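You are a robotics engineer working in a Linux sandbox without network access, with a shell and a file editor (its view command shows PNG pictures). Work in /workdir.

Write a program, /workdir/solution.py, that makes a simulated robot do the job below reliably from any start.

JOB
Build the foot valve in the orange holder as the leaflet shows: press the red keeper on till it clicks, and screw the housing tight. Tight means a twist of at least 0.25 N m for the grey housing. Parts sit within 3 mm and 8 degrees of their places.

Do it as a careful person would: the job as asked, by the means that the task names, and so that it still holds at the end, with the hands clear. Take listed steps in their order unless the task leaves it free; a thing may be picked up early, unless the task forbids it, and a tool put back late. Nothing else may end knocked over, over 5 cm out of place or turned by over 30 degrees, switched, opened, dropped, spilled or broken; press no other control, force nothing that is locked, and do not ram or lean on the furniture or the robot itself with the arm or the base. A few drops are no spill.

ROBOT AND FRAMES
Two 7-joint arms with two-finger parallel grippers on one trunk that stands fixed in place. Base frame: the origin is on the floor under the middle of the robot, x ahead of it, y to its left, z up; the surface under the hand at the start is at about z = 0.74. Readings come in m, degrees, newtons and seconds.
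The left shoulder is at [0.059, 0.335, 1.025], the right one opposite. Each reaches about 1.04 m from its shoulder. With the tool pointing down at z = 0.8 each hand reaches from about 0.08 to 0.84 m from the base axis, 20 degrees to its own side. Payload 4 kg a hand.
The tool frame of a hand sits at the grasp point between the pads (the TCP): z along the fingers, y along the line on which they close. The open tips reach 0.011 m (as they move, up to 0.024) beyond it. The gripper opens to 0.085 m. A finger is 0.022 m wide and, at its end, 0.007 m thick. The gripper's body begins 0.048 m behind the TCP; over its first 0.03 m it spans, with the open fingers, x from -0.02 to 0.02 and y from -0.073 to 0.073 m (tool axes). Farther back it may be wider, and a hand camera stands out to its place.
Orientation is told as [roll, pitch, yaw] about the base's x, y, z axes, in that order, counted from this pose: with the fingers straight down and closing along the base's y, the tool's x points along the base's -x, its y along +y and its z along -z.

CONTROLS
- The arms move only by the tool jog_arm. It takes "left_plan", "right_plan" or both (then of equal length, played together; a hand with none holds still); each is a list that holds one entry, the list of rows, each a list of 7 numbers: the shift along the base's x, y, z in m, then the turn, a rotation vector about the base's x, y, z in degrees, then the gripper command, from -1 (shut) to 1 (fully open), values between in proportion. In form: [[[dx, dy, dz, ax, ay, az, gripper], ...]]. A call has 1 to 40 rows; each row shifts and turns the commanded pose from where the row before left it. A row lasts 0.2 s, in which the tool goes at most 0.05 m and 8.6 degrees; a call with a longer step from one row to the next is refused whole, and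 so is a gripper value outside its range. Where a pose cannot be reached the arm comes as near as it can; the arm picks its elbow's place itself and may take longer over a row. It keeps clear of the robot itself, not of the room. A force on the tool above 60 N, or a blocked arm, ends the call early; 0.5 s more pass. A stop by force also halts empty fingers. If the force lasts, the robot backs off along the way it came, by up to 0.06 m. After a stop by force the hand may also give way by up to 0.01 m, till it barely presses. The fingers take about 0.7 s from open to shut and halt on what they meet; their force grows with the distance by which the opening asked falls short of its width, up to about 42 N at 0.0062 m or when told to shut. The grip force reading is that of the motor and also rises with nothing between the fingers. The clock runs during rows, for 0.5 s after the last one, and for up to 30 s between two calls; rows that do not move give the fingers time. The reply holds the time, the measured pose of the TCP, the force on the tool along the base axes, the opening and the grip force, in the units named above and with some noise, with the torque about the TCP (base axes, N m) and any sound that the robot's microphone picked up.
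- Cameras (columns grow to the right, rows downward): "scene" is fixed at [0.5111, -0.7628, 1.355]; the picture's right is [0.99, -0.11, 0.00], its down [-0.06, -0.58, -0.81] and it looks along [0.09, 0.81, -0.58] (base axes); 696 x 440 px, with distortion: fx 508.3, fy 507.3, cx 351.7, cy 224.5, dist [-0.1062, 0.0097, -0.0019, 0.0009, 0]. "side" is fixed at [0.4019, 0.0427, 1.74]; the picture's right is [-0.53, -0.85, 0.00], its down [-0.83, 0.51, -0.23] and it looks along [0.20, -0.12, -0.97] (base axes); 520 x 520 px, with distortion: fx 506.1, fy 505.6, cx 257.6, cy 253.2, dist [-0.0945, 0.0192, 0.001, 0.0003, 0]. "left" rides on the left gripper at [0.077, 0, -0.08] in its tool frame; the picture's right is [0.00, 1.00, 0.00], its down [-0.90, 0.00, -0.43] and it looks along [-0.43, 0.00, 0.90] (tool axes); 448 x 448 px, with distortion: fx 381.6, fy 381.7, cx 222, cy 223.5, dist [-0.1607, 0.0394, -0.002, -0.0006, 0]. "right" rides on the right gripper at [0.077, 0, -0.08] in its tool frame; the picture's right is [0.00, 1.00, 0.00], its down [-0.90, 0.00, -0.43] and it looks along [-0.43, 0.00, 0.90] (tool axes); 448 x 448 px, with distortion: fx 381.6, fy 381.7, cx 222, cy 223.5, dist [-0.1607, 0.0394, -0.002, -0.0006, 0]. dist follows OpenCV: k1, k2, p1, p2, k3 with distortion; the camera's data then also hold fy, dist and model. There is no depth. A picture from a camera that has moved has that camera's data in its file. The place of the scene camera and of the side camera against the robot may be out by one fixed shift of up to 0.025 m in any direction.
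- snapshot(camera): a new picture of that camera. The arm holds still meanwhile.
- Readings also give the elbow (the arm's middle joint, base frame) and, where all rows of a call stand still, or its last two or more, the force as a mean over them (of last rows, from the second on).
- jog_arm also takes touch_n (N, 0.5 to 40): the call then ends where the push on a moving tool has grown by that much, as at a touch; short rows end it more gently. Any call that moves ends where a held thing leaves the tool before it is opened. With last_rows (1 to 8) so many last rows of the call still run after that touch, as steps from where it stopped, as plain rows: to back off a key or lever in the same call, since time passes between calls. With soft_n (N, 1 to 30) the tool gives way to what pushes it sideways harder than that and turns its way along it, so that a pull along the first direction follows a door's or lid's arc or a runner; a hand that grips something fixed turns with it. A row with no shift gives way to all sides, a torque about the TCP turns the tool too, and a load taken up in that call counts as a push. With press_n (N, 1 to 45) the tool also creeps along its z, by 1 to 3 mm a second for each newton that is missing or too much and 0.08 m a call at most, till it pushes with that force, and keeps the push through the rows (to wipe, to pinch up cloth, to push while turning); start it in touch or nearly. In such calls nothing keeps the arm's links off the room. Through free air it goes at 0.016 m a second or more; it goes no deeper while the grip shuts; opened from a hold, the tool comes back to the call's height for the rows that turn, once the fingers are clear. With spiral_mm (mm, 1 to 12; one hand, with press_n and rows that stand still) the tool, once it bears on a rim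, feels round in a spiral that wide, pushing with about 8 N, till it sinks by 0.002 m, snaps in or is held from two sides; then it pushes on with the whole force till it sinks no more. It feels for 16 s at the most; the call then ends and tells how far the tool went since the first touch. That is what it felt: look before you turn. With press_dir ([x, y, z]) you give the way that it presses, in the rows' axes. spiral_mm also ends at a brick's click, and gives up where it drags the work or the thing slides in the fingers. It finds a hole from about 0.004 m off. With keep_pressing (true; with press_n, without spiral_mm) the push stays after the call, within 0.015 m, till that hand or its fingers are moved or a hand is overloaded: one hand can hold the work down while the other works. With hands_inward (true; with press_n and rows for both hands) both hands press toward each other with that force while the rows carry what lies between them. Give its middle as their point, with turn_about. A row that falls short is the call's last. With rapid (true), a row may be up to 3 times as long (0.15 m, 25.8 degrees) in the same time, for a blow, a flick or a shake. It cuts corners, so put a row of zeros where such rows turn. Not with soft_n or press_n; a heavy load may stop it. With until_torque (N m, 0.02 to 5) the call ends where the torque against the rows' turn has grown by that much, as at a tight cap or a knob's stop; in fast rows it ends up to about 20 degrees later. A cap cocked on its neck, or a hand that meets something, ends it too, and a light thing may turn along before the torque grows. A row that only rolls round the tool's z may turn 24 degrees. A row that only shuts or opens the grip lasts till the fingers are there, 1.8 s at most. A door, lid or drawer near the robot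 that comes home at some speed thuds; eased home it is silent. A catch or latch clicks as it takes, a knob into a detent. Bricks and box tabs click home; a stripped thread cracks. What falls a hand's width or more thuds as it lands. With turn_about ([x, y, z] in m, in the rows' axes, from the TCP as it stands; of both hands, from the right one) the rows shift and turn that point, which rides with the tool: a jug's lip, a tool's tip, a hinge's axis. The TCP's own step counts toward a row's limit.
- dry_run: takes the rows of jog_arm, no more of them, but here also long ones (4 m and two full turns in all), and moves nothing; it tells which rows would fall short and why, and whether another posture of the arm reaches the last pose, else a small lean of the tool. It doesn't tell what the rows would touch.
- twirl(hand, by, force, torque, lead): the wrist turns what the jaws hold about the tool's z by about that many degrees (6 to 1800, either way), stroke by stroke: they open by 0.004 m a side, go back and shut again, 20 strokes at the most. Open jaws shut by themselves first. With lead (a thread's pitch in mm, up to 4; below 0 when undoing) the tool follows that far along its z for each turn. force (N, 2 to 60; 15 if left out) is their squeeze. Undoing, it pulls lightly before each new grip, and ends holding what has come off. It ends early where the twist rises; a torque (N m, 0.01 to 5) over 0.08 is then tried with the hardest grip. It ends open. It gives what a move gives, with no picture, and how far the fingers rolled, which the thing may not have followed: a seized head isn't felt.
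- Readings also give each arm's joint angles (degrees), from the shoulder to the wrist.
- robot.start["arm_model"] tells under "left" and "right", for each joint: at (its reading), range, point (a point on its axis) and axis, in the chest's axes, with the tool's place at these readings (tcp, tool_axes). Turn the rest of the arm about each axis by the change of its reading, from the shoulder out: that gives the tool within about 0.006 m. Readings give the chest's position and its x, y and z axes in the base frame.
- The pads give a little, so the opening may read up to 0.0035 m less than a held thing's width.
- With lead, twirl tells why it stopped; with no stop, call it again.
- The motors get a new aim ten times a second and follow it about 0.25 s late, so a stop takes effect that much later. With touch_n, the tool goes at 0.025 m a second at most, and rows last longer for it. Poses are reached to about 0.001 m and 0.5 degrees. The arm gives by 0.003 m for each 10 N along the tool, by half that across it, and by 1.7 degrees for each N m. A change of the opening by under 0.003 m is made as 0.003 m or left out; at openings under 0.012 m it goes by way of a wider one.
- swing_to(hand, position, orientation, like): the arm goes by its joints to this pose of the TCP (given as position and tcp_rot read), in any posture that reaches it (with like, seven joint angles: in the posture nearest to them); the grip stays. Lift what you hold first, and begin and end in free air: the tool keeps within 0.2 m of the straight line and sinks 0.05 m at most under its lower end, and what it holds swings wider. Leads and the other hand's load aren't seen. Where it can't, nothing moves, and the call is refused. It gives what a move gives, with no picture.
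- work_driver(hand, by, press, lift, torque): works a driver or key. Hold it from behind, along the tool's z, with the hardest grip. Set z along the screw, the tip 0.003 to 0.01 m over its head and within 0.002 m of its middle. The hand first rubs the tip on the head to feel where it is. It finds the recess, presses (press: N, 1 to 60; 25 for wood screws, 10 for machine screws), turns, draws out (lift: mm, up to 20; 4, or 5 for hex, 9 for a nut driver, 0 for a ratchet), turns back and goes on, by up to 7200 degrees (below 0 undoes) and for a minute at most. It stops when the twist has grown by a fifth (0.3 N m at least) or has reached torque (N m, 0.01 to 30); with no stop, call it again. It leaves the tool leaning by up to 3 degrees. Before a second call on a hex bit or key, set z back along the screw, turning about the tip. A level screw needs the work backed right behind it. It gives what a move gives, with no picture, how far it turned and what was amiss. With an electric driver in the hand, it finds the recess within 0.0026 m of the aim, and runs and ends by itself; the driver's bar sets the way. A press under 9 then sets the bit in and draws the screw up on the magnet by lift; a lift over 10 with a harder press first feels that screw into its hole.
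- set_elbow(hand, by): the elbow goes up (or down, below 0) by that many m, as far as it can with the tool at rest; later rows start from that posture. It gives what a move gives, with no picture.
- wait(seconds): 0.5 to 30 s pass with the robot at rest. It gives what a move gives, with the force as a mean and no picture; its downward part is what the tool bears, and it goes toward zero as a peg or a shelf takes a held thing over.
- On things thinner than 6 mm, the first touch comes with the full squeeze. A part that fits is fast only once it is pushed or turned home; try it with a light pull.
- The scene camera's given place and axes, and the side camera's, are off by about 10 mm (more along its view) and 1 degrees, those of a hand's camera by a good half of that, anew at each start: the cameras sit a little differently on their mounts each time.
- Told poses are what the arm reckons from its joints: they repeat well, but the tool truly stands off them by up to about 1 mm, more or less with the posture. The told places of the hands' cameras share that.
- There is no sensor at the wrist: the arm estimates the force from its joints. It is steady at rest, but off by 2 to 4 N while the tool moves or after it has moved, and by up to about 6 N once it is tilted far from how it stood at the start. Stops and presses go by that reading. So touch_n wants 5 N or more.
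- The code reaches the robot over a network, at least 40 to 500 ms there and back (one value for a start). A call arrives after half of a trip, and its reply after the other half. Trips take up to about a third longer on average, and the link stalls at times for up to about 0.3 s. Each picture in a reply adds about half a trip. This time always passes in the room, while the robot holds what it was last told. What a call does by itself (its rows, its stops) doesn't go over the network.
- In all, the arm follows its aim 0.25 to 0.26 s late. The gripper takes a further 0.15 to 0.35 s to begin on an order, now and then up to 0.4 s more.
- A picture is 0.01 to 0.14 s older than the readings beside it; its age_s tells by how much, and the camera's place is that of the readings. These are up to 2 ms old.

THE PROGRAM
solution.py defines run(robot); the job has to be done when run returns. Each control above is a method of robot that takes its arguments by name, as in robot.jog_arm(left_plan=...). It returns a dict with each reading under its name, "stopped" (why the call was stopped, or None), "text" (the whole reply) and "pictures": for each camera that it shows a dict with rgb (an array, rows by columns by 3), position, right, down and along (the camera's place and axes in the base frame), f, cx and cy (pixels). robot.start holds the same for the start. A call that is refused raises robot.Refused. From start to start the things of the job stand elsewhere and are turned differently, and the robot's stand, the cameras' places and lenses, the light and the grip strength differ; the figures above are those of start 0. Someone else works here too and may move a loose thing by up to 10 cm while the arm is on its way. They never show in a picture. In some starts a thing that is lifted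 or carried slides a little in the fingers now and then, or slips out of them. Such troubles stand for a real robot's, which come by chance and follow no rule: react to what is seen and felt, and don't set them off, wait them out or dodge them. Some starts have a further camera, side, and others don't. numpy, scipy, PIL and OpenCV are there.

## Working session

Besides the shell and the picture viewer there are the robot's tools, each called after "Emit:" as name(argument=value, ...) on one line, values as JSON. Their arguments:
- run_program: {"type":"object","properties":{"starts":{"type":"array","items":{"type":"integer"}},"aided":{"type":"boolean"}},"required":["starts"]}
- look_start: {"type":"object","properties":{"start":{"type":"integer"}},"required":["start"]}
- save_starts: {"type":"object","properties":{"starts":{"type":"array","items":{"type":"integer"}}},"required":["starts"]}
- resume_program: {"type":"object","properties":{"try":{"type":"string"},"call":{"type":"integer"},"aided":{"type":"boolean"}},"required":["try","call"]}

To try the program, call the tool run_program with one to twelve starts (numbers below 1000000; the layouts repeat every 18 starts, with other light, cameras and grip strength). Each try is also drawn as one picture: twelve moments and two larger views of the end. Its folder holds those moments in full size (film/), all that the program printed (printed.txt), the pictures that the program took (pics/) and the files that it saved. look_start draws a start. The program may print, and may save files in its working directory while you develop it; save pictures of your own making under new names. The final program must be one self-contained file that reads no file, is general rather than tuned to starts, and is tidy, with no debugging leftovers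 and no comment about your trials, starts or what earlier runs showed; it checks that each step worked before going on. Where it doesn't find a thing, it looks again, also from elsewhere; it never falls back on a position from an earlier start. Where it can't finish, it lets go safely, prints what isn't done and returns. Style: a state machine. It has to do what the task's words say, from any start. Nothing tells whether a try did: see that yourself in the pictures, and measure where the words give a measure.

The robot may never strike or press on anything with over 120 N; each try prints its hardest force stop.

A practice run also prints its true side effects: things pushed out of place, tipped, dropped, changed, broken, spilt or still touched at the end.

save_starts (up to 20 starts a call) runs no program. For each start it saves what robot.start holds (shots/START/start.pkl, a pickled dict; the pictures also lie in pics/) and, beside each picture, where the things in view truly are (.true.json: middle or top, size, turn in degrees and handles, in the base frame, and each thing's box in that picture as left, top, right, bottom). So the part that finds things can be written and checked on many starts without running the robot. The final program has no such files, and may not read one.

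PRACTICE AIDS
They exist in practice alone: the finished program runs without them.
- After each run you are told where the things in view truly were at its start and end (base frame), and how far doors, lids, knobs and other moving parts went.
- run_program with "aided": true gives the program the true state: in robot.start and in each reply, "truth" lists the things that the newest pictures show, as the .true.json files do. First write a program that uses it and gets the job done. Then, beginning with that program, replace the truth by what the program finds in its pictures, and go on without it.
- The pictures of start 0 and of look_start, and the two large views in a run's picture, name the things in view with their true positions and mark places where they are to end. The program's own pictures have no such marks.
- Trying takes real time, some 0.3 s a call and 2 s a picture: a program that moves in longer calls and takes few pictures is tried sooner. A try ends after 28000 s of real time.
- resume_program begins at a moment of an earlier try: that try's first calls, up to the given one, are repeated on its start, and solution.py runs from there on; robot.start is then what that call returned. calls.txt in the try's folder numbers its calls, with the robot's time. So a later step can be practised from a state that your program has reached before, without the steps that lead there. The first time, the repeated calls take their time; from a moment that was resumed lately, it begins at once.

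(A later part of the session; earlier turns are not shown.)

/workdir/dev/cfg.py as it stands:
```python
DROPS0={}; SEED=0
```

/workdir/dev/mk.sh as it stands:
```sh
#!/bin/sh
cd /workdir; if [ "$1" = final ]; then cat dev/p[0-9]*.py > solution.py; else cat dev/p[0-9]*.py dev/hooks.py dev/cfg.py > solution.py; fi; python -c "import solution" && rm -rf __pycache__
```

```bash
cd /workdir; cat dev/p4_hand* dev/p5_plan*
```

```text
# ---------------------------------------------------------------- the arms

OPEN = 0.085
UPPER_ARM, FOREARM, WRIST = 0.42, 0.315, 0.3095
NEAREST, FARTHEST, ACROSS = 0.29, 0.724, 0.57      # how far the wrist may be from the shoulder
EASY_POSTURE = [-10, 25, -40, 85, 15, 80, 0]
STILL = [0.0] * 6


class Setback(Exception):
    """A step has not worked out."""


class Slipped(Setback):
    """The held part has left the fingers."""


def hand_boxes(closed, opened):
    """The room that a hand takes as it goes between two openings: boxes in tool axes, for y >= 0."""
    inner, outer, tip = closed / 2, opened / 2, fingertip(closed)
    return np.array([
        ([-0.011, inner, -0.020], [0.011, outer + 0.008, tip]),
        ([-0.011, inner, -0.020], [0.011, outer + 0.014, tip - 0.004]),
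        ([-0.020, inner, -0.050], [0.020, outer + 0.028, tip - 0.032]),
        ([-0.023, -1.000, -0.080], [0.023, 0.076, -0.046]),
        ([-0.050, -1.000, -0.360], [0.050, 0.055, -0.075]),
        ([-0.078, -1.000, -0.135], [0.000, 0.030, -0.088]),
        ([0.000, -1.000, -0.200], [0.108, 0.030, -0.066])])


def corners(boxes):
    """For each of a hand's boxes, its corners on both sides and those in the middle."""
    return np.array([list(itertools.product(xs, (-ys[1], 0, ys[1]), zs)) for xs, ys, zs in boxes.transpose(0, 2, 1)])


def gaps(boxes, points):
    """For each of a hand's boxes, the distance to the nearest of the points (in tool axes)."""
    points = np.c_[points[:, 0], np.abs(points[:, 1]), points[:, 2]][:, None]
    outside = np.maximum(np.maximum(boxes[:, 0] - points, points - boxes[:, 1]), 0)
    return np.linalg.norm(outside, axis=2).min(0, initial=1.0)


class Hand:
    """One arm with its gripper and camera. It keeps track of the pose that it was last told."""

    def __init__(self, robot, name):
        self.robot, self.name, self.mount = robot, name, CAMERA_MOUNT
        chest = Pose(robot.start['chest position'], np.array(robot.start['chest axes']).T)
        self.shoulder = chest(np.array(robot.start['arm_model'][name]['point'][1]))
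        self.side = np.sign(self.shoulder[1])
        self.home = tool_pose([0.36, self.side * 0.48, 1.0], 180)
        self.asked, self.heard, self.failed = OPEN, '', []
        self.read(robot.start, fresh=True)

    def read(self, reply, fresh=False):
        name = self.name
        axes = Rotation.from_euler('xyz', reply[name + '_tcp_rot'], degrees=True).as_matrix()
        self.tool = Pose(reply[name + '_position'], axes @ POINTING_DOWN)
        self.opening, self.squeeze = reply[name + '_grip_width'], reply[name + '_finger_force']
        self.force, self.roll = np.array(reply[name + '_ft_force']), reply[name + '_joint angles'][6]
        self.heard += reply.get('heard') or ''
        if fresh:
            self.aim, self.readings = self.tool, 1
        if 'left the tool' in (reply.get('stopped') or ''):
            raise Slipped('it slipped from the fingers')
        return reply

    @property
    def pinches(self):
        return self.opening > self.asked + 1.5 * MM

    def look(self):
        picture = self.robot.snapshot(camera=self.name)['pictures'][self.name]
        return View(picture, self.tool, self.opening, self.mount)

    def angles(self, pose, roll=0.0):
        """A pose's yaw, lean and bank, the yaw counted the way round that the wrist can go."""
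        about = heading(pose.p - self.shoulder) + 180 - self.side * roll
        yaw = about + wrap(heading(pose.R[:, 1]) - 90 - about)
        return np.array([yaw, heading(-pose.R[2, ::-2]), 90 - angle(pose.R[:, 1], UP)])

    def strain(self, pose):
        """How near the pose takes the arm, elbow up, to its limits; from 1 on it is out of reach."""
        span = pose.p - WRIST * pose.axis - self.shoulder
        length = np.linalg.norm(span)
        if not NEAREST < length < FARTHEST or self.side * span[1] < -ACROSS:
            return math.inf
        slant = math.acos((length ** 2 + FOREARM ** 2 - UPPER_ARM ** 2) / (2 * length * FOREARM))
        elbow_hinge = cross(UP, span) / math.hypot(*span[:2])
        forearm = (math.cos(slant) * span + math.sin(slant) * cross(elbow_hinge, span)) / length
        wrist_hinge = cross(forearm, pose.axis)
        return max((length - 0.5) / (FARTHEST - 0.5), (0.5 - length) / (0.5 - NEAREST),
                   angle(wrist_hinge, elbow_hinge) / 105, abs(angle(forearm, pose.axis) - 68) / 46,
                   angle(wrist_hinge, -pose.R[:, 1]) / 182)

    def effort(self, pose):
        """A cost for working at a pose and just over it; infinite where that is out of reach."""
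        strain = max(self.strain(pose), self.strain(pose.moved(0.06 * UP)))
        return math.inf if strain > 0.985 else 4 * max(strain - 0.85, 0) + angle(pose.axis, -UP) / 25

    def reluctance(self, pose):
        """A cost for the turn from where the hand is to the pose, and for each like pose that has failed."""
        failures = sum(np.linalg.norm(pose.p - other.p) < 0.04 and np.trace(pose.R @ other.R.T) > 2.8
                       for other in self.failed)
        return np.abs(self.angles(pose) - self.angles(self.aim, self.roll)).max() / 500 + 2 * failures

    def within_reach(self, pose):
        """The pose, shifted level toward the shoulder or away from it as far as the arm needs."""
        span = pose.p - WRIST * pose.axis - self.shoulder
        least, most = (math.sqrt(max(length ** 2 - span[2] ** 2, 0)) for length in (NEAREST, FARTHEST))
        flat = span * [1, 1, 0]
        return pose.moved(unit(flat) * np.clip(np.linalg.norm(flat), max(least, 0.15), most) - flat)

    def route(self, goal, aloft, step):
        """Poses that lead to the goal: up, across through the free air that aloft(pose) gives, and down.

        The tool straightens up while it turns far, or the wrist would flip over.
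        """
        start, first, last = self.aim.p, self.angles(self.aim, self.roll), self.angles(goal)
        count = math.ceil(max(np.abs(last - first).max() / 7, np.linalg.norm(goal.p - start) / step / 0.9, 1))
        poses = []
        for share in np.linspace(0, 1, count + 1):
            place, turned = start + share * (goal.p - start), first + share * (last - first)
            place[2] = min(place[2], max(start[2], goal.p[2] - 2 * (1 - share) * count * step))
            turned[1] *= 1 - min(1, min(share, 1 - share) * abs(last[0] - first[0]) / 50)
            poses.append(aloft(tool_pose(place, *turned)))
        heights = [max(pose.p[2] for pose in poses[max(k - 1, 0):k + 2]) for k in range(count + 1)]
        return [self.within_reach(Pose([*pose.p[:2], z], pose.R)) for pose, z in zip(poses, heights)] + [goal]

    def rows(self, poses, step, turning=8):
        rows = []
        for a, b in zip([self.aim] + poses, poses):
            shift, spin = b.p - a.p, rotvec(b.R @ a.R.T)
            count = math.ceil(max(np.linalg.norm(shift) / step, np.linalg.norm(spin) / turning) - 1e-6)
            rows += [[*(shift / max(count, 1)), *(spin / max(count, 1))]] * count
        return rows

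    def plan(self, rows):
        grip = float(np.clip(2 * self.asked / OPEN - 1, -1, 1))
        return {self.name + '_plan': [[[*map(float, row), grip] for row in rows]]}

    def hindrance(self, poses):
        """What the robot says against going through the poses, or '' where it can do so."""
        text = self.robot.dry_run(**self.plan(self.rows(poses[:-2:4] + poses[-2:], 1, 180) or [STILL]))['text']
        return text if 'fall short' in text else ''

    def jog(self, rows, **options):
        """Play the rows; the reply tells whether they were stopped."""
        for first in range(0, len(rows), 40):
            batch = rows[first:first + 40]
            reply = self.robot.jog_arm(**self.plan(batch), **options)
            self.read(reply, fresh=bool(reply['stopped']) or 'press_n' in options)
            if reply['stopped'] or 'press_n' in options:
                break
            for row in batch:
                self.aim = self.aim.moved(row[:3], row[3:])
        return reply

    def follow(self, poses, step=0.035):
        """Go through the poses; each reading at their end makes the commanded pose better known."""
        stopped = self.jog(self.rows(poses, step) + [STILL])['stopped']
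        miss, twist = self.tool.p - self.aim.p, rotvec(self.tool.R @ self.aim.R.T)
        if stopped or np.linalg.norm(miss) > 4 * MM or np.linalg.norm(twist) > 3:
            self.aim, self.readings = self.tool, 1
            raise Setback(f'the {self.name} arm was held up')
        self.readings += 1
        share = max(0.15, 1 / self.readings)
        self.aim = self.aim.moved(share * miss, share * twist)

    def rise(self, height, step=0.02):
        self.follow([self.within_reach(self.aim.moved(UP * height))], step)

    def sink(self, depth, step=3 * MM):
        """Go straight down by that much, slowly. True where a touch has ended the move."""
        return bool(self.jog(self.rows([self.aim.moved(-UP * depth)], step) + [STILL], touch_n=7)['stopped'])

    def back_off(self):
        """Rise out of a press, in which the arm has given way, and take the pose anew."""
        self.read(self.jog([[0, 0, 5 * MM, 0, 0, 0]] * 6 + [STILL]), fresh=True)

    def swing(self, goal):
        """Go by the joints, through free air, to an easy posture at the goal."""
        orientation = Rotation.from_matrix(goal.R @ POINTING_DOWN).as_euler('xyz', degrees=True)
        self.read(self.robot.swing_to(hand=self.name, position=goal.p.tolist(),
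                                      orientation=orientation.tolist(), like=EASY_POSTURE), fresh=True)

    def grip(self, opening):
        self.asked = min(opening, OPEN)
        self.jog([STILL] * 4)

    def ease_grip(self):
        """Find the opening at which the fingers only just hold a soft part. False if there is none."""
        touching = self.opening
        asked = touching - 0.4 * MM
        for _ in range(14):
            self.grip(touching + 4 * MM)
            self.grip(asked)
            if 0.3 <= self.squeeze <= 0.9:
                return True
            asked += math.copysign(0.1 * MM, self.squeeze - 0.6)
        return False

    def twirl(self, degrees, pitch, torque):
        """Turn the held part along its thread. True where the torque has ended the turn."""
        reply = self.robot.twirl(hand=self.name, by=degrees, force=25, torque=torque,
                                 lead=math.copysign(pitch, degrees))
        return 'rose to the torque' in (self.read(reply, fresh=True)['stopped'] or '')


# ---------------------------------------------------------------- the bench

LIKELY, SURE = 0.55, 0.7          # ratings from which a part is taken to be where it is sought
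LAST_RESORT = 40
OFFSETS = (0, -4.5, 4.5, -7.5, 7.5)   # mm from the middle of the pads at which a part may be held


def lattice(size, step):
    """Points all over a level rectangle that is centred on the origin."""
    lines = [np.linspace(-side / 2, side / 2, math.ceil(side / step) + 1) for side in size]
    return np.array(list(itertools.product(*lines, [0.0])))


def on_bobbin(part, pose):
    return abs(pose.p[2] - BOBBIN_TOP) < 1.5 * MM and pose.axis[2] > 0.99 and any(part in pair for pair in STRIPS)


class Bench:
    """What is known to stand on the table."""

    def __init__(self):
        self.leaflet = None
        self.built, self.loose, self.strips, self.bobbins = {}, {}, {}, {}
        self.refuted = []

    def cover(self, but=None):
        return [(part, pose) for part, pose in {**self.built, **self.loose}.items() if part is not but]

    def slabs(self):
        """The holder's plate and the bobbin strips: the middle of each one's top, and its size."""
        plate = [(self.built[HOLDER], PLATE)] if self.built else []
        return plate + [(pose, STRIPS[pair]) for pair, pose in self.strips.items()]

    def ground(self, place):
        return max([TABLE] + [pose.p[2] for pose, size in self.slabs()
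                              if (np.abs(pose.inverse()(place)[:2]) < size / 2).all()])

    def note(self, part, pose):
        """Remember where a loose part is; one on a bobbin also tells where its strip is."""
        former, self.loose[part] = self.loose.get(part), pose
        if not on_bobbin(part, pose):
            return
        pair = next(pair for pair in STRIPS if part in pair)
        self.bobbins[part] = pose.p
        ends = [self.loose[other].p for other in pair if other in self.loose and on_bobbin(other, self.loose[other])]
        if len(ends) == 2 and abs(np.linalg.norm(ends[1] - ends[0]) - STRIPS[pair][0] + 0.065) < 0.02:
            self.strips[pair] = Pose([*np.mean(ends, 0)[:2], STRIP_TOP], turn(UP, heading(ends[1] - ends[0])))
        elif pair in self.strips and former and on_bobbin(part, former):
            self.strips[pair] = self.strips[pair].moved(pose.p - former.p)
            self.bobbins.update({other: self.bobbins[other] + pose.p - former.p for other in pair if other is not part})

    def before_leaflet(self, points):
        """How far the points stay in front of the leaflet."""
        if not self.leaflet:
            return 1.0
        x, y, z = self.leaflet.inverse()(points.reshape(-1, 3)).T
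        ahead = z * math.sin(LEAFLET_LEAN) - x * math.cos(LEAFLET_LEAN)
        return np.maximum(ahead, np.abs(y) - LEAFLET_WIDTH / 2 - 0.05).min()

    def allows(self, part, place):
        """Whether it is worth looking for the part at the place."""
        place = np.array([*place[:2], TABLE])
        if part in (SPRING, SEAT) and np.linalg.norm(
                np.abs(self.built[HOLDER].inverse()(place)[:2]) - SCREWS) < 8 * MM:
            return False
        return (0.29 < place[0] < 0.95 and abs(place[1]) < 0.62 and self.before_leaflet(place) > 3 * MM
                and all(other is not part or np.linalg.norm((at - place)[:2]) > 0.012 for other, at in self.refuted))

    def doubt(self, part, pose):
        """What tells against a resting pose: it is inside another part, tipped, in the air or far from the last."""
        middle, level = part.shape.middle(pose), part.shape.lowest(pose)
        nearest = min([1.0] + [np.hypot(*(at(other.shape.skin) - middle)[:, :2].T).min()
                               for other, at in self.cover(part)])
        if nearest < 0.4 * part.shape.radius or not self.allows(part, middle):
            return math.inf
        afloat = not on_bobbin(part, pose) and abs(level - self.ground(middle)) > MM
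        moved = np.linalg.norm(part.shape.middle(self.loose.get(part, pose)) - middle)
        return 0.04 * (pose.axis[2] < 0.9) + 0.1 * afloat + 0.15 * ramp(moved, 0.01, 0.05)

    def find(self, part, views, astray=False, least=LIKELY):
        """The pose of the part that the views bear out best, or None. One that is astray may lean on something."""
        levels = [PLATE_TOP] if part is HOLDER else [TABLE, STRIP_TOP, BOBBIN_TOP, PLATE_TOP]
        shape, cover, guesses = part.shape, self.cover(part), []
        for view in views:
            for pose in sightings(view, part, levels[::2], lambda place: self.allows(part, place), cover):
                sight = shape.middle(pose) - view.camera.p
                guesses += [pose.moved(sight * (level - shape.lowest(pose)) / sight[2]) for level in levels]
        guesses.sort(key=lambda pose: self.doubt(part, pose) - rating(part, pose, views, cover, 1.5 * MM))
        guesses = distinct(part, guesses)
        found = [confirm(part, pose, views, cover) for pose in guesses[:8]]
        found = [(score - self.doubt(part, pose) - 0.4 * clutter(part, shape.middle(pose), views, cover), pose)
                 for score, pose in found]
        if astray:
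            leaning = guesses[:2] + distinct(part, perches(part, views, cover))[:5]
            leaning = [unconfined(part, pose, views, cover) for pose in leaning]
            found += [(score - 0.3, pose) for score, pose in leaning if self.possible(part, pose)]
        return best_of([(least, None)] + found)[1]

    def find_all(self, parts, views):
        """Note the parts that the views show. Those that are plain to see come first: they rule out look-alikes."""
        missing = sorted(parts, key=lambda part: list(COLOURS).index(part.colour))
        for least in (SURE + 0.1, LIKELY):
            for part in list(missing):
                if pose := self.find(part, views, least=least):
                    self.note(part, pose)
                    missing.remove(part)

    def possible(self, part, pose):
        """Whether the pose is in the area of work, and neither inside the table nor inside another part."""
        skin = pose(part.shape.skin)
        return (part.shape.lowest(pose) > TABLE - 3 * MM and self.allows(part, part.shape.middle(pose))
                and all(other.shape.contains(at.inverse()(skin)).mean() < 0.25 for other, at in self.cover(part)))

    def place_of(self, part, height):
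        """The upright pose on the axis of what takes the part, so many mm over the holder's floor."""
        base, holder = self.built[part.fit.base], self.built[HOLDER]
        rise = holder.p[2] + height * MM - base.p[2]
        return Pose(base(UP * rise), turn(UP, heading(base.R[:, 0])))

    def on_valve(self, place):
        return np.linalg.norm((place - self.built[HOLDER].p)[:2]) < 8 * MM

    def obstacles(self, but):
        """Points on everything but the valve, one loose part and the bobbin under that."""
        points = [pose(part.shape.skin) for part, pose in self.cover(but) if part is HOLDER or part in self.loose]
        points += [pose(lattice(size, 5 * MM)) for pose, size in self.slabs()]
        for part, place in self.bobbins.items():
            if part is not but or not on_bobbin(part, self.loose.get(part, Pose(np.zeros(3)))):
                top = lattice([0.05, 0.05], 2.5 * MM)
                points.append(place + top[np.linalg.norm(top, axis=1) < part.shape.radius - 2 * MM])
        if (FLANGE, KEEPER) in self.strips:
            points.append(self.strips[FLANGE, KEEPER](lattice([0.01, 0.01], 2.5 * MM) + 14 * MM * UP))
        return np.vstack(points)

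    def aloft(self, pose, load, low=False):
        """The pose, raised and drawn back till the load (points in tool axes) is clear of everything.

        A low pose only clears what is near it, so that a part which slips out has not far to fall.
        """
        points = pose(load)
        floor = np.full(len(points), TABLE + (0.04 if low else 0.08))
        for part, at in self.cover():
            near = np.hypot(*(points - part.shape.middle(at))[:, :2].T) < (part.shape.bulk + 0.035 if low else math.inf)
            floor[near] = np.maximum(floor[near], at(part.shape.skin)[:, 2].max() + 0.02)
        pose = pose.moved(UP * max(0, (floor - points[:, 2]).max()))
        return pose.moved(-X * 1.3 * max(0, 0.015 - self.before_leaflet(pose(load))))


# ---------------------------------------------------------------- planning

class Grasp(NamedTuple):
    """A hand's hold on a part: hold is the part's pose in tool axes, opening is for letting go."""
    hand: Hand
    part: Part
    grip: Grip
    hold: Pose
    opening: float

    @property
    def lean(self):
        return angle(self.hold.axis, -UP)

    @property
    def boxes(self):
        return hand_boxes(self.grip.width * MM, self.opening)

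    def tool(self, pose):
        return pose @ self.hold.inverse()


def proper_ways(part, rest):
    """(cost, grip, fingertips' pose at the spot, how far they can go past it) for the part's own grips."""
    if rest.axis[2] < 0.99:
        rest = rest @ Pose(np.zeros(3), turn(UP, heading(-rest.R[2])))
    for (rank, grip), lean, offset in itertools.product(enumerate(part.grips), range(-180, 180, 5), OFFSETS):
        tips = tool_pose(np.array([0, grip.aside, grip.height]) * MM, 0, lean) @ Pose(X * offset * MM)
        x, y, z = tips.inverse()(part.shape.middles).T / MM
        proud = (np.abs(x) < 11.5) & (np.abs(y) > grip.width / 2 + 0.8) & (np.abs(y) < grip.width / 2 + 20)
        depth = z[proud].min(initial=grip.depth + 0.6) - 0.6
        for spin in range(0, 360, 15) if depth > 1.5 else ():
            yield 0.5 * rank + abs(offset) / 8, grip, rest @ Pose(np.zeros(3), turn(UP, spin)) @ tips, depth


def makeshift_ways(part, rest):
    """The same for taking the part anyhow, from above, only to put it somewhere else."""
    middle, skin = part.shape.middle(rest), rest(part.shape.skin)
    for yaw, lean, offset in itertools.product(range(0, 360, 15), (0, -15, 15, -30, 30), (*OFFSETS, -12, 12)):
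        tips = tool_pose(middle, yaw, lean) @ Pose(X * offset * MM)
        x, y, z = tips.inverse()(skin).T
        between = y[(np.abs(x) < 11 * MM) & (z < 7 * MM)]
        if np.ptp(between) < 0.07:
            grip = Grip(round(np.ptp(between) / MM), part.shape.height / 2 / MM, lean=-1)
            yield 2 + abs(offset) / 8, grip, tips @ Pose(Y * (between.max() + between.min()) / 2), 7


class Planner:
    """Chooses how to take a part and how to put it in its place, or else down in a handier pose."""

    def __init__(self, bench, hands, part):
        self.bench, self.hands, self.part = bench, hands, part
        self.around = bench.obstacles(part)
        points = np.vstack([self.around] + [at(other.shape.skin) for other, at in bench.built.items()])
        shadows = np.vstack([points[k::3] - UP * 0.012 * (k + 1) for k in range(3)])
        self.obstacles = np.vstack([points, shadows[shadows[:, 2] > TABLE]])

    def crowding(self, grasp, tool, ground, obstacles):
        """A cost for the hand coming near to anything but the ground under its fingertips."""
        boxes = grasp.boxes
        reach = tool(corners(boxes))
        lowest = reach[..., 2].min(1)
        near = obstacles[(obstacles[:, 2] > max(ground + MM, lowest.min() - 0.012))
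                         & (np.abs(obstacles - tool.p).max(1) < 0.2)]
        fingers, body = np.split(gaps(boxes, tool.inverse()(near)), [2])
        gap = min(fingers.min(), body.min() - 4 * MM, lowest[2] - ground - 2 * MM, lowest[3:].min() - ground - 12 * MM,
                  self.bench.before_leaflet(reach) - 8 * MM, gaps(boxes[3:], grasp.hold(self.part.shape.skin)).min())
        return max(0, 8 - gap / MM) / 5 if gap > MM and lowest.min() > ground - MM else math.inf

    def best(self, grasp, options, obstacles):
        """Of the options (cost, tool pose), the one that costs least with the hand's trouble added."""
        best = math.inf, None
        for cost, tool in sorted(options, key=lambda item: item[0]):
            cost += grasp.hand.effort(tool) + grasp.hand.reluctance(tool) if cost < best[0] else 0
            cost += self.crowding(grasp, tool, TABLE, obstacles) if cost < best[0] else 0
            best = min(best, (cost, tool), key=lambda item: item[0])
        return best

    def fitting(self, grasp):
        """The best tool pose that engages the held part in its place."""
        if grasp.lean > grasp.grip.lean + 3 or grasp.grip.lean < 0:
            return math.inf, None
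        place = self.bench.place_of(self.part, self.part.fit.engaged)
        spins = range(0, 360, 60 if self.part.keyed else 15)
        return self.best(grasp, [(0, grasp.tool(place.moved(0, UP * spin))) for spin in spins], self.around)

    def free_spots(self):
        """Clear places within easy reach of a hand that also reaches the holder. The ring needs its bobbin."""
        if self.part is O_RING and O_RING in self.bench.bobbins:
            return [(0, self.bench.bobbins[O_RING] + 4 * MM * UP)]
        entry = self.bench.place_of(self.part, self.part.fit.entry + 0.9 * self.part.shape.height / MM)
        fitters = [hand for hand in self.hands if hand.effort(tool_pose(entry.p, 180)) < math.inf] or self.hands
        spots = []
        for spot in lattice([0.24, 0.8], 0.04) + [0.53, 0, TABLE]:
            room = np.hypot(*(self.obstacles - spot)[:, :2].T).min() - self.part.shape.bulk
            if room > 0.02 and any(hand.strain(tool_pose(spot + 0.1 * UP, 180)) < 0.85 for hand in fitters):
                spots.append((20 * max(0, 0.06 - room) + np.linalg.norm(spot - entry.p), spot))
        return sorted(spots, key=lambda item: item[0])[:42:6]

    def setting_down(self, grasp):
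        """The best tool pose from which the part, let go, will stand, or else lie with its top toward the robot."""
        shape, options = self.part.shape, []
        for lean, (tilt, leeway) in itertools.product(range(-60, 61, 5), self.part.rests):
            tool = tool_pose(np.zeros(3), 0, lean)
            held = tool @ grasp.hold
            off = abs(angle(held.axis, UP) - tilt)
            lowest = tool(corners(grasp.boxes))[..., 2].min(1) - np.array([0.5, 0.5, 4, 14, 14, 14, 14]) * MM
            fall = max(0, shape.lowest(held) - lowest.min())
            tumbles = off > leeway or fall > (3 * MM if shape.height > 0.05 else 12 * MM)
            if tumbles and lean:
                continue
            lay = Pose([*-shape.middle(held)[:2], fall - shape.lowest(held)]) @ tool
            cost = fall / MM / 5 + (LAST_RESORT if tumbles else 2 * bool(tilt) + tilt / 10 + off / leeway)
            for yaw, (more, spot) in itertools.product(range(0, 360, 30), self.free_spots):
                if not tilt % 180 or abs(wrap(heading(held.axis) + yaw)) >= 89:
                    options.append((cost + more, Pose(spot, turn(UP, yaw)) @ lay))
        return self.best(grasp, options, self.obstacles)

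    def grasps(self, ways, rest):
        """(cost, grasp, ground that the fingers stay over) for the ways to take the part that are within reach."""
        levels = {self.bench.ground(point) for point in rest(self.part.shape.skin[::20])}
        lowest = min(*levels, self.part.shape.lowest(rest))
        grounds = [lowest] + [level for level in levels if level > lowest + 3 * MM]
        for (cost, grip, tips, depth), margin, ground in itertools.product(ways, (9 * MM, 4.5 * MM), grounds):
            if tips.axis[2] > -0.7:
                continue
            opening = grip.width * MM + 2 * margin
            height = tips.p[2] - ground - np.abs(tips.R[2, :2]) @ [11 * MM, opening / 2 + 8 * MM]
            depth = min(depth, (height - (-0.3 if grip.aside else 0.7) * MM) / -tips.axis[2] / MM)
            tool = tips.moved(tips.axis * (depth * MM - fingertip(grip.width * MM)))
            overhang = math.hypot(*(tips.p - self.part.shape.middle(rest))[:2])
            cost += (grip.depth - depth) / 5 + abs(tool.R[2, 1]) * 3 + (9 - margin / MM) / 10 + overhang / 0.015
            for hand in self.hands if depth > max(1, grip.depth - 6) else ():
                yield (cost + hand.effort(tool) + hand.reluctance(tool),
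                       Grasp(hand, self.part, grip, tool.inverse() @ rest, opening), ground)

    def pick(self):
        """The best way to take the part, with what follows from it in mind; or None."""
        part, rest = self.part, self.bench.loose[self.part]
        onward, best = {}, (math.inf, None)
        for ways in (proper_ways, makeshift_ways):
            for cost, grasp, ground in sorted(self.grasps(ways(part, rest), rest), key=lambda item: item[0]):
                kind = grasp.hand, grasp.grip, *np.round(grasp.hold.axis, 1)
                if cost + onward.get(kind, 0) < best[0]:
                    cost += self.crowding(grasp, grasp.tool(rest), ground, self.obstacles)
                if cost < best[0] and kind not in onward:
                    onward[kind] = self.fitting(grasp)[0]
                    if onward[kind] == math.inf and best[0] > cost + 5:
                        onward[kind] = 5 + self.setting_down(grasp)[0]
                best = min(best, (cost + onward.get(kind, 0), grasp), key=lambda item: item[0])
            if part is O_RING or (best[0] < LAST_RESORT and sum(len(hand.failed) for hand in self.hands) < 3):
                break
        return best[1]
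```

```bash
cd /workdir; cat dev/p6_job*
```

```text
# ---------------------------------------------------------------- the job

SQUEEZE = 4.5 * MM                # how far under a part's width the fingers are told to go
PRESSES = (28, 38, 45)            # N on the keeper, till it clicks
TORQUE, THREAD_PITCH = 0.4, 2.0
PROBES = ((0, 0), (0, 0), (1, 0), (-1, 0), (0, 1), (0, -1), (2, 0), (-2, 0))
PATIENCE = 20                     # setbacks and changes of grip that one part may take


class State(Enum):
    SURVEY = auto()
    CALIBRATE = auto()
    TAKE_STOCK = auto()
    LOCATE = auto()
    PICK = auto()
    SET_DOWN = auto()
    INSERT = auto()
    SCREW = auto()
    INSPECT = auto()
    CLICK = auto()
    NEXT_PART = auto()
    LOSE = auto()
    RECOVER = auto()
    FINISH = auto()
    END = auto()


class Job:
    """The state machine. Each state is the method of its name, which returns the next state."""

    def __init__(self, robot):
        self.bench = Bench()
        self.setbacks = (Setback, robot.Refused, ValueError, ArithmeticError, cv2.error)
        self.hands = [Hand(robot, name) for name in ('left', 'right')]
        self.todo, self.state = list(PARTS), State.SURVEY
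        self.surveys, self.views = 0, []
        self.grasp, self.trying = None, None
        self.detours, self.misses, self.tight = 0, 0, False

    @property
    def part(self):
        return self.todo[0]

    def run(self):
        while self.state is not State.END:
            self.trying = None
            try:
                self.state = getattr(self, self.state.name.lower())()
            except self.setbacks as setback:
                self.state = self.after(setback)
            if self.detours > PATIENCE and self.state is not State.END:
                self.state = State.FINISH

    def after(self, setback):
        print(f'Setback with the {self.part.name}: {setback}')
        self.detours += 1
        if isinstance(setback, Slipped) and self.grasp:
            return State.LOSE
        if self.trying:
            hand, pose = self.trying
            hand.failed.append(pose)
        return State.RECOVER

    def planner(self):
        return Planner(self.bench, self.hands, self.part)

    # ------------------------------------------------------------ moving and looking

    def carries(self, hand):
        return self.grasp is not None and self.grasp.hand is hand

    def load(self, hand):
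        """Points, in tool axes, that bound the hand and what it holds."""
        points = corners(hand_boxes(min(hand.asked, hand.opening), max(hand.asked, hand.opening))).reshape(-1, 3)
        return np.vstack([points, self.grasp.hold(self.part.shape.skin)]) if self.carries(hand) else points

    def aloft(self, hand, pose):
        low = self.carries(hand) and all(part in self.bench.loose for part in self.todo[1:])
        return self.bench.aloft(pose, self.load(hand), low)

    def lift_clear(self, hand):
        clear = self.aloft(hand, hand.aim)
        hand.rise(0.015, 5 * MM)
        hand.rise(max(0, clear.p[2] - hand.aim.p[2]), 0.012)

    def go(self, hand, goal):
        """Go to the goal over everything, by way of a fresh posture if the arm can't do so as it is."""
        step = 0.035 if not self.carries(hand) else 0.012 if self.grasp.grip.light else 0.025
        aloft = functools.partial(self.aloft, hand)
        poses = hand.route(goal, aloft, step)
        hindrance = hand.hindrance(poses)
        if hindrance and ('another posture' in hindrance or not self.carries(hand)):
            hand.follow(poses[:1], step)
            hand.rise(max(0, hand.home.p[2] - hand.aim.p[2]), step)
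            hand.swing(hand.home)
            poses = hand.route(goal, aloft, step)
            hindrance = hand.hindrance(poses)
        if hindrance:
            raise Setback(f'the {hand.name} arm does not reach')
        hand.follow(poses, step)

    def travel(self, hand, goal):
        for other in self.hands:
            if other is not hand and np.linalg.norm(other.aim.p - other.home.p) > 0.02:
                self.go(other, other.home)
        self.go(hand, goal)

    def vantage(self, hands, point, distance, used=()):
        """A hand and a pose from which its camera sees the point, in another way than from the used ones."""
        options, cover = [], [item for item in self.bench.cover()
                              if np.linalg.norm((item[0].shape.middle(item[1]) - point)[:2]) > 0.02]
        for hand, yaw, lean in itertools.product(hands, range(0, 360, 30), (25, 10, 0, -15, -30)):
            pose = tool_pose(point, yaw, lean)
            camera = pose @ hand.mount
            pose = pose.moved(point - distance * camera.axis - camera.p)
            lift = self.aloft(hand, pose).p - pose.p
            pose = pose.moved(camera.axis * lift[2] / camera.axis[2])
            strain = max(hand.strain(pose), 0.8)
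            if strain < 0.95 and self.bench.before_leaflet(pose(self.load(hand))) > 0.02:
                novelty = min([2] + [min(1, angle(camera.axis, (other @ hand.mount).axis) / 35)
                                     + min(1, np.linalg.norm(rotvec(pose.R @ other.R.T)) / 120) for other in used])
                cost = (2 * strain + abs(lean) / 100 + hand.reluctance(pose) + np.linalg.norm(pose.p - hand.aim.p)
                        + hidden(point[None], pose(hand.mount.p), cover)[0] - novelty)
                options.append((cost, hand, pose))
        if not options:
            raise Setback('there is no way to look at it')
        return min(options, key=lambda item: item[0])[1:]

    def study(self, point, distance, used=()):
        """Two views of the point from places side by side."""
        hand, pose = self.trying = self.vantage(self.hands, point, distance, used)
        self.travel(hand, pose)
        first = hand.look()
        sides = [pose.moved(side * 0.38 * distance * pose.R[:, 1]) for side in (1, -1)]
        self.go(hand, hand.within_reach(self.aloft(hand, min(sides, key=hand.strain))))
        self.trying = None
        return [first, hand.look()]

    def check_hold(self, view, felt=False):
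        """See how the part sits between the fingers. False where it is only felt there."""
        grasp = self.grasp
        score, hold = in_hand(self.part, grasp.hold, grasp.grip, view, felt)
        if score < LIKELY:
            grasp.hand.jog([STILL])
        if not grasp.hand.pinches and (score < LIKELY or not grasp.grip.light):
            raise Slipped('it is not between the fingers')
        if score >= LIKELY:
            self.grasp = grasp._replace(hold=hold)
        return score > 0.7 * LIKELY

    def let_go(self):
        grasp, self.grasp = self.grasp, None
        grasp.hand.grip(max(grasp.opening, grasp.hand.opening + 8 * MM))
        self.lift_clear(grasp.hand)

    # ------------------------------------------------------------ getting to know the bench

    def survey(self):
        """Photograph the whole table; each further time from somewhat other places."""
        shift = np.array([(0, 0, 0), (-0.03, -0.06, -0.03), (0.02, 0.05, 0.03)][self.surveys % 3])
        for hand in self.hands if not self.surveys else ():
            hand.swing(hand.home)
        self.surveys, self.views = self.surveys + 1, []
        for hand in self.hands:
            for x, y in ((0.44, 0.33), (0.67, 0.33), (0.67, 0.1), (0.44, 0.1)):
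                self.travel(hand, hand.within_reach(tool_pose([x, hand.side * y, 1.0] + shift, 180, -25)))
                self.views.append((hand, hand.look()))
        return State.TAKE_STOCK if self.bench.built else State.CALIBRATE

    def calibrate(self):
        """Find the holder, and from several views of it how each camera really sits on its hand."""
        views = [view for hand, view in self.views]
        self.bench.leaflet = find_leaflet(views)
        sighted = [(rating(HOLDER, pose, [view]), pose) for view in views if (pose := self.bench.find(HOLDER, [view]))]
        if not sighted:
            raise Setback('the holder is not found')
        holder = best_of(sighted)[1]
        own = {hand: [view for owner, view in self.views if owner is hand] for hand in self.hands}
        for hand in self.hands:
            used = []
            for distance in (0.19, 0.19, 0.26, 0.19, 0.26):
                self.trying = self.vantage([hand], holder.p, distance, used)
                used.append(self.trying[1])
                self.travel(hand, used[-1])
                own[hand].append(hand.look())
        holder, mounts = calibrate(holder, list(own.values()))
        for hand, mount in zip(self.hands, mounts):
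            hand.mount = mount
            if rating(HOLDER, holder, [view.remounted(mount) for view in own[hand]]) < LIKELY:
                raise Setback(f'the {hand.name} camera does not agree on where the holder is')
        self.bench.built[HOLDER] = holder
        return State.TAKE_STOCK

    def take_stock(self):
        """Find the loose parts in the survey's pictures."""
        self.bench.find_all(self.todo, [view.remounted(hand.mount) for hand, view in self.views])
        if self.part not in self.bench.loose:
            self.bench.refuted.clear()
            self.detours += 2
            raise Setback('it is not found')
        return State.LOCATE

    def locate(self):
        """Look closely at the part, and farther round if it is not where it was."""
        part, bench = self.part, self.bench
        if part not in bench.loose:
            return State.SURVEY
        point, used = part.shape.middle(bench.loose[part]), []
        for _ in range(4):
            views = self.study(point, 0.3 if used else 0.21, used)
            if pose := bench.find(part, views, astray=self.detours > 0):
                bench.note(part, pose)
                point, former = part.shape.middle(pose), point
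                if not used and np.linalg.norm(point - former) < 0.02:
                    return State.PICK
            elif used:
                break
            used = [] if pose else [views[0].tool]
        bench.refuted.append((part, point))
        del bench.loose[part]
        raise Setback('it is not where it seemed to be')

    # ------------------------------------------------------------ handling a part

    def pick(self):
        """Go over the part, see that it is still there, and take it."""
        part, bench = self.part, self.bench
        rest, grasp = bench.loose[part], self.planner().pick()
        if not grasp:
            raise Setback('there is no way to take it')
        hand, tool = self.trying = grasp.hand, grasp.tool(rest)
        hand.grip(grasp.opening)
        height = rest(part.shape.skin)[:, 2].max() + 0.02 - tool(self.load(hand))[:, 2].min()
        self.travel(hand, hand.within_reach(tool.moved(UP * height)))
        view, cover = hand.look(), bench.cover(part)
        score, seen = confirm(part, Trace(view, part, rest, cover).search(2 * MM, UP)[1], [view], cover)
        if score < 0.8 * LIKELY or np.linalg.norm(part.shape.middle(seen) - part.shape.middle(rest)) > 5 * MM:
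            raise Setback('it is not where it was')
        rest = seen if angle(seen.axis, rest.axis) < 20 else rest
        tool = grasp.tool(rest)
        hand.follow([tool.moved(UP * (height - 0.012))], 0.01)
        hand.sink(height - 0.012)
        if hand.tool.p[2] > tool.p[2] + 2 * MM:
            raise Setback('the fingers met something on the way to it')
        self.close_on(grasp)
        hold = hand.tool.inverse() @ rest
        self.grasp = grasp._replace(hold=hold.moved(Y * (grasp.hold.p[1] - hold.p[1])))
        del bench.loose[part]
        if part is HOUSING and bench.on_valve(rest.p):
            hand.twirl(-1800, THREAD_PITCH, 2 * TORQUE)
            self.close_on(grasp)
        self.lift_clear(hand)
        self.misses, self.tight = 0, False
        return State.INSERT if self.check_hold(hand.look()) else State.SET_DOWN

    def close_on(self, grasp):
        hand, width = grasp.hand, grasp.grip.width * MM
        if grasp.grip.light:
            hand.grip(width - 3.5 * MM)
            held = hand.ease_grip()
        elif grasp.grip in self.part.grips:
            hand.grip(width - SQUEEZE)
            held = -3 * MM < hand.opening - width < 2 * MM
        else:
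            hand.grip(0)
            held = hand.opening > 2.5 * MM
        if not held:
            hand.grip(grasp.opening)
            raise Setback('the fingers get no hold on it')

    def set_down(self):
        """Put the held part on a clear spot, from where it can be taken anew."""
        hand, part = self.grasp.hand, self.part
        tool = self.planner().setting_down(self.grasp)[1]
        if not tool:
            raise Setback('there is no way to put it down')
        self.trying, bottom = (hand, tool), tool(self.load(hand))[:, 2].min()
        self.travel(hand, tool.moved(0.03 * UP))
        margin = 6 * MM if self.check_hold(hand.look()) else 0.025
        held = tool @ self.grasp.hold
        if angle(held.axis, UP) < 10:
            tool = self.grasp.tool(Pose(held.p, align(held.axis, UP) @ held.R))
        tool = tool.moved(UP * (bottom - tool(self.load(hand))[:, 2].min()))
        hand.follow([tool.moved(UP * margin)], 0.01)
        hand.sink(margin + 4 * MM, step=2 * MM)
        self.bench.loose[part] = hand.tool @ self.grasp.hold
        self.bench.refuted.clear()
        self.detours += 1
        self.let_go()
        return State.LOCATE

    def lookout(self, tool):
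        """A pose over the fitting pose from which the camera sees both the held part and its place."""
        hand, part, base = self.grasp.hand, self.part, self.part.fit.base
        points = self.bench.built[base](base.shape.skin)
        points = points[points[:, 2] > points[:, 2].max() - 8 * MM]
        tool = tool.moved(UP * (self.aloft(hand, tool).p[2] - tool.p[2]))
        across = tool.R[:, 1]
        poses = [hand.within_reach(tool.moved(ahead * cross(UP, across) + aside * across))
                 for ahead, aside in itertools.product((0, -0.015, -0.03, -0.045, 0.03), (0, 0.03, -0.03))]

        def merit(pose):
            view = self.views[0][1].placed(pose, hand.opening, hand.mount)
            seen = view.shows(points) & ~hidden(points, view.camera.p, [(part, pose @ self.grasp.hold)])
            return seen.mean() - 4 * np.linalg.norm(pose.p - tool.p)

        return max(poses, key=merit)

    def aim(self, view):
        """The tool pose at which the held part meets its place, by a picture that shows them both."""
        hand, part, bench, fit = self.grasp.hand, self.part, self.bench, self.part.fit
        held, known = hand.tool @ self.grasp.hold, bench.built[fit.base]
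        base = refine(fit.base, known, [view], bench.cover(fit.base) + [(part, held)], place=1.5,
                      tilt=1 if fit.base is SEAT else 0.01)
        entry = base @ known.inverse() @ bench.place_of(part, fit.entry)
        axes = align(held.axis, UP) @ held.R
        if part.keyed:
            axes = turn(UP, wrap(heading(entry.R[:, 0]) - heading(axes[:, 0]), 60)) @ axes
        ahead, aside = np.array(PROBES[self.misses]) * MM
        across = hand.tool.R[:, 1]
        return self.grasp.tool(Pose(entry.p + ahead * cross(UP, across) + aside * across, axes))

    def insert(self):
        """Hold the part over its place, measure the one against the other, and lower it in."""
        hand, part, bench, fit = self.grasp.hand, self.part, self.bench, self.part.fit
        tool = self.planner().fitting(self.grasp)[1]
        if not tool or self.misses >= (3 if part.keyed else len(PROBES)):
            return State.SET_DOWN
        self.trying = hand, tool
        self.travel(hand, self.lookout(tool))
        view = hand.look()
        if not self.check_hold(view, felt=self.misses > 0):
            return State.SET_DOWN
        tool = self.aim(view)
        over = tool.moved(UP * (hand.aim.p[2] - tool.p[2]))
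        start = max(5 * MM, 3 * MM + (tool @ self.grasp.hold).p[2] - tool(self.load(hand))[:, 2].min())
        hand.follow([hand.within_reach(over), tool.moved(UP * start)], 0.01)
        if not hand.sink(start + 4 * MM, step=MM):
            hand.sink((fit.entry - fit.home - 1) * MM, step=2 * MM)
        held = hand.tool @ self.grasp.hold
        if held.p[2] > bench.place_of(part, fit.engaged).p[2]:
            error = bench.place_of(part, fit.entry - 0.8).p[2] - held.p[2]
            if abs(error) < 2.5 * MM:
                self.grasp = self.grasp._replace(hold=hand.tool.inverse() @ held.moved(UP * error / 2))
            self.misses += 1
            self.lift_clear(hand)
            return State.INSERT
        bench.built[part] = bench.place_of(part, fit.home)
        if part is HOUSING:
            return State.SCREW
        self.let_go()
        return State.INSPECT

    def screw(self):
        """Turn the housing down its thread till it resists with the full torque, twice over."""
        grasp, self.grasp, stops = self.grasp, None, 0
        for _ in range(6):
            stops = stops + 1 if grasp.hand.twirl(1080, THREAD_PITCH, TORQUE) else 0
            self.tight = stops == 2
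            if self.tight:
                break
        grasp.hand.grip(grasp.opening)
        self.lift_clear(grasp.hand)
        return State.INSPECT

    def inspect(self):
        """See that the part sits in its place; look from elsewhere too before saying that it doesn't."""
        part, bench, fit, used = self.part, self.bench, self.part.fit, []
        home, cover = bench.place_of(part, fit.home), bench.cover(part)
        for _ in range(2):
            views = self.study(part.shape.middle(home), 0.19, used)
            used.append(views[0].tool)
            guess = max((bench.place_of(part, height) for height in np.arange(fit.home, fit.entry + 2, 2)),
                        key=lambda pose: rating(part, pose, views, cover, MM))
            pose = refine(part, guess, views, cover, place=1, height=1.5, tilt=3)
            middle = part.shape.middle(pose)
            placed = np.abs(middle - part.shape.middle(home)).max() < 2.9 * MM and angle(pose.axis, UP) < 7
            if placed and rating(part, pose, views, cover) > SURE and (self.tight or part is not HOUSING):
                bench.built[part] = Pose([*middle[:2], home.p[2]], align(pose.axis, UP) @ pose.R)
                return State.CLICK if part is KEEPER else State.NEXT_PART
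        del bench.built[part]
        bench.loose[part] = pose
        raise Setback('it is not fast in its place')

    def click(self):
        """Press the keeper home with the shut fingertips."""
        top = self.bench.built[KEEPER](UP * KEEPER.shape.height)
        tools = [tool_pose(top + UP * fingertip(0), yaw) for yaw in range(0, 360, 30)]
        hand, tool = self.trying = min(itertools.product(self.hands, tools), key=lambda item: (
            item[0].effort(item[1]) + item[0].reluctance(item[1]) + item[0].strain(item[1])))
        hand.grip(0)
        self.travel(hand, tool.moved(8 * MM * UP))
        hand.sink(0.014, step=2 * MM)
        for force in PRESSES:
            hand.jog([STILL] * 8, press_n=force)
            if clicked := any('snap' in each.heard for each in self.hands):
                break
        hand.back_off()
        self.lift_clear(hand)
        if not clicked:
            raise Setback('it does not click')
        return State.NEXT_PART

    def next_part(self):
        self.todo.pop(0)
        self.detours, self.bench.refuted = 0, []
        for hand in self.hands:
            hand.heard, hand.failed = '', []
        return State.LOCATE if self.todo else State.FINISH

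    # ------------------------------------------------------------ trouble, and the end

    def lose(self):
        """After a slip, open the fingers and note where the part will be. It may have fallen into its place."""
        grasp, part, bench = self.grasp, self.part, self.bench
        grasp.hand.jog([STILL] * 2)
        if not grasp.hand.pinches:
            self.grasp, bench.refuted = None, []
            place = part.shape.middle(grasp.hand.tool @ grasp.hold)
            if bench.on_valve(place):
                bench.built[part] = bench.place_of(part, part.fit.home)
            else:
                bench.loose[part] = part.shape.resting(place, TABLE)
            grasp.hand.grip(grasp.opening)
        return State.RECOVER

    def recover(self):
        """Get the hands clear, and take the work up where things now stand."""
        for hand in self.hands:
            if self.aloft(hand, hand.aim).p[2] > hand.aim.p[2] + 5 * MM:
                self.lift_clear(hand)
        if self.grasp:
            return State.INSERT if self.check_hold(self.grasp.hand.look()) and self.detours % 2 else State.SET_DOWN
        return State.INSPECT if self.part in self.bench.built else State.LOCATE

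    def finish(self):
        """Leave nothing in the hands, move them away and tell how far the job has got."""
        steps = [self.set_down] if self.grasp else []
        for step in steps + [functools.partial(self.go, hand, hand.home) for hand in self.hands]:
            try:
                step()
            except self.setbacks as setback:
                print(f'Setback while clearing away: {setback}')
        if self.todo:
            print('Not done: ' + ', '.join(part.name for part in self.todo))
        else:
            print('The foot valve is built: the keeper has clicked and the housing is tight.')
        return State.END


def run(robot):
    Job(robot).run()
```

```bash
cd /workdir; sh dev/mk.sh; wc -l solution.py; awk 'length>120' solution.py | wc -l; cat dev/sum.py; ls runs | tail -15; df -h . | tail -1; free -m
```

```text
1797 solution.py
15
import sys,glob,re
AB=dict(SURVEY='SV',CALIBRATE='CAL',TAKE_STOCK='TS',LOCATE='L',PICK='P',SET_DOWN='SD',INSERT='I',SCREW='SC',INSPECT='v',CLICK='C',NEXT_PART='',RECOVER='',LOSE='',FINISH='F')
for pat in sys.argv[1:]:
  for f in sorted(glob.glob('/workdir/runs/'+pat+'/trace.txt')):
    out=[];cur=None;last=''
    for l in open(f):
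        m=re.match(r'(\S+)/(\w+) call (\d+) t (\d+)',l)
        if m:
            if m[1]!=cur: cur=m[1]; out.append('\n  '+cur[:4]+':')
            out.append(AB.get(m[2],m[2])); t=m[4]; st=m[2]
        elif l.startswith('## Setback'): out.append('<'+l.split(': ',1)[1].strip().replace('it ','').replace('the ','')[:34]+'>')
        elif l.startswith('## Not') or l.startswith('CRASH'): out.append('!!'+l.strip()[:60])
        elif 'FORCED' in l: out.append('FD')
        elif l.startswith('    plan'):
            w=l.split(); a=re.search(r'\[(.*)\]',l)[1].split(); out.append('(%s%s%s %d/%d φ%s)'%(w[1][0],w[3],'*' if 'makeshift' in l else '',float(a[1]),float(a[2]),w[-1]))
        elif l.startswith('    swing') and st!='SURVEY': out.append('SWING')
        elif l.startswith('    HELD'): out.append('HELD')
        elif l.startswith('    find') and st=='LOCATE':
            e=re.search(r'err \[(.*)\] tilt (\d+)/(\S+)',l)
            if 'None' in l.split('true')[0]: out.append('none')
            elif e:
                d=max(abs(float(x)) for x in e[1].split())
                if d>2.5 or int(e[2])>3: out.append('[e%.0f t%s/%s]'%(d,e[2],e[3]))
    rows=' '.join(x for x in out if x).split('\n')[1:]
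    rows=[r.strip() for r in rows if not re.fullmatch(r'\s*\S+ (SV CAL TS )?L P \(\S+ -?\d+/0 φ\d+\) I v( C)?\s*|\s*-: F\s*|\s*hous: L P \(\S+ \S+ φ\d+\) I SD L P \(\S+ \S+ φ\d+\) I SC v\s*',r)]
    print(f.split('/')[-2],'t',t,'|',' | '.join(r[:420] for r in rows))
030_start206
030_start207
030_start208
031_start209
031_start210
031_start211
031_start212
031_start213
031_start214
031_start215
031_start216
031_start217
031_start218
031_start221
031_start222
/dev/vda        252G  4.7G   77G   6% /
               total        used        free      shared  buff/cache   available
Mem:            3984         363        3189          13         666        3620
Swap:              0           0           0
```

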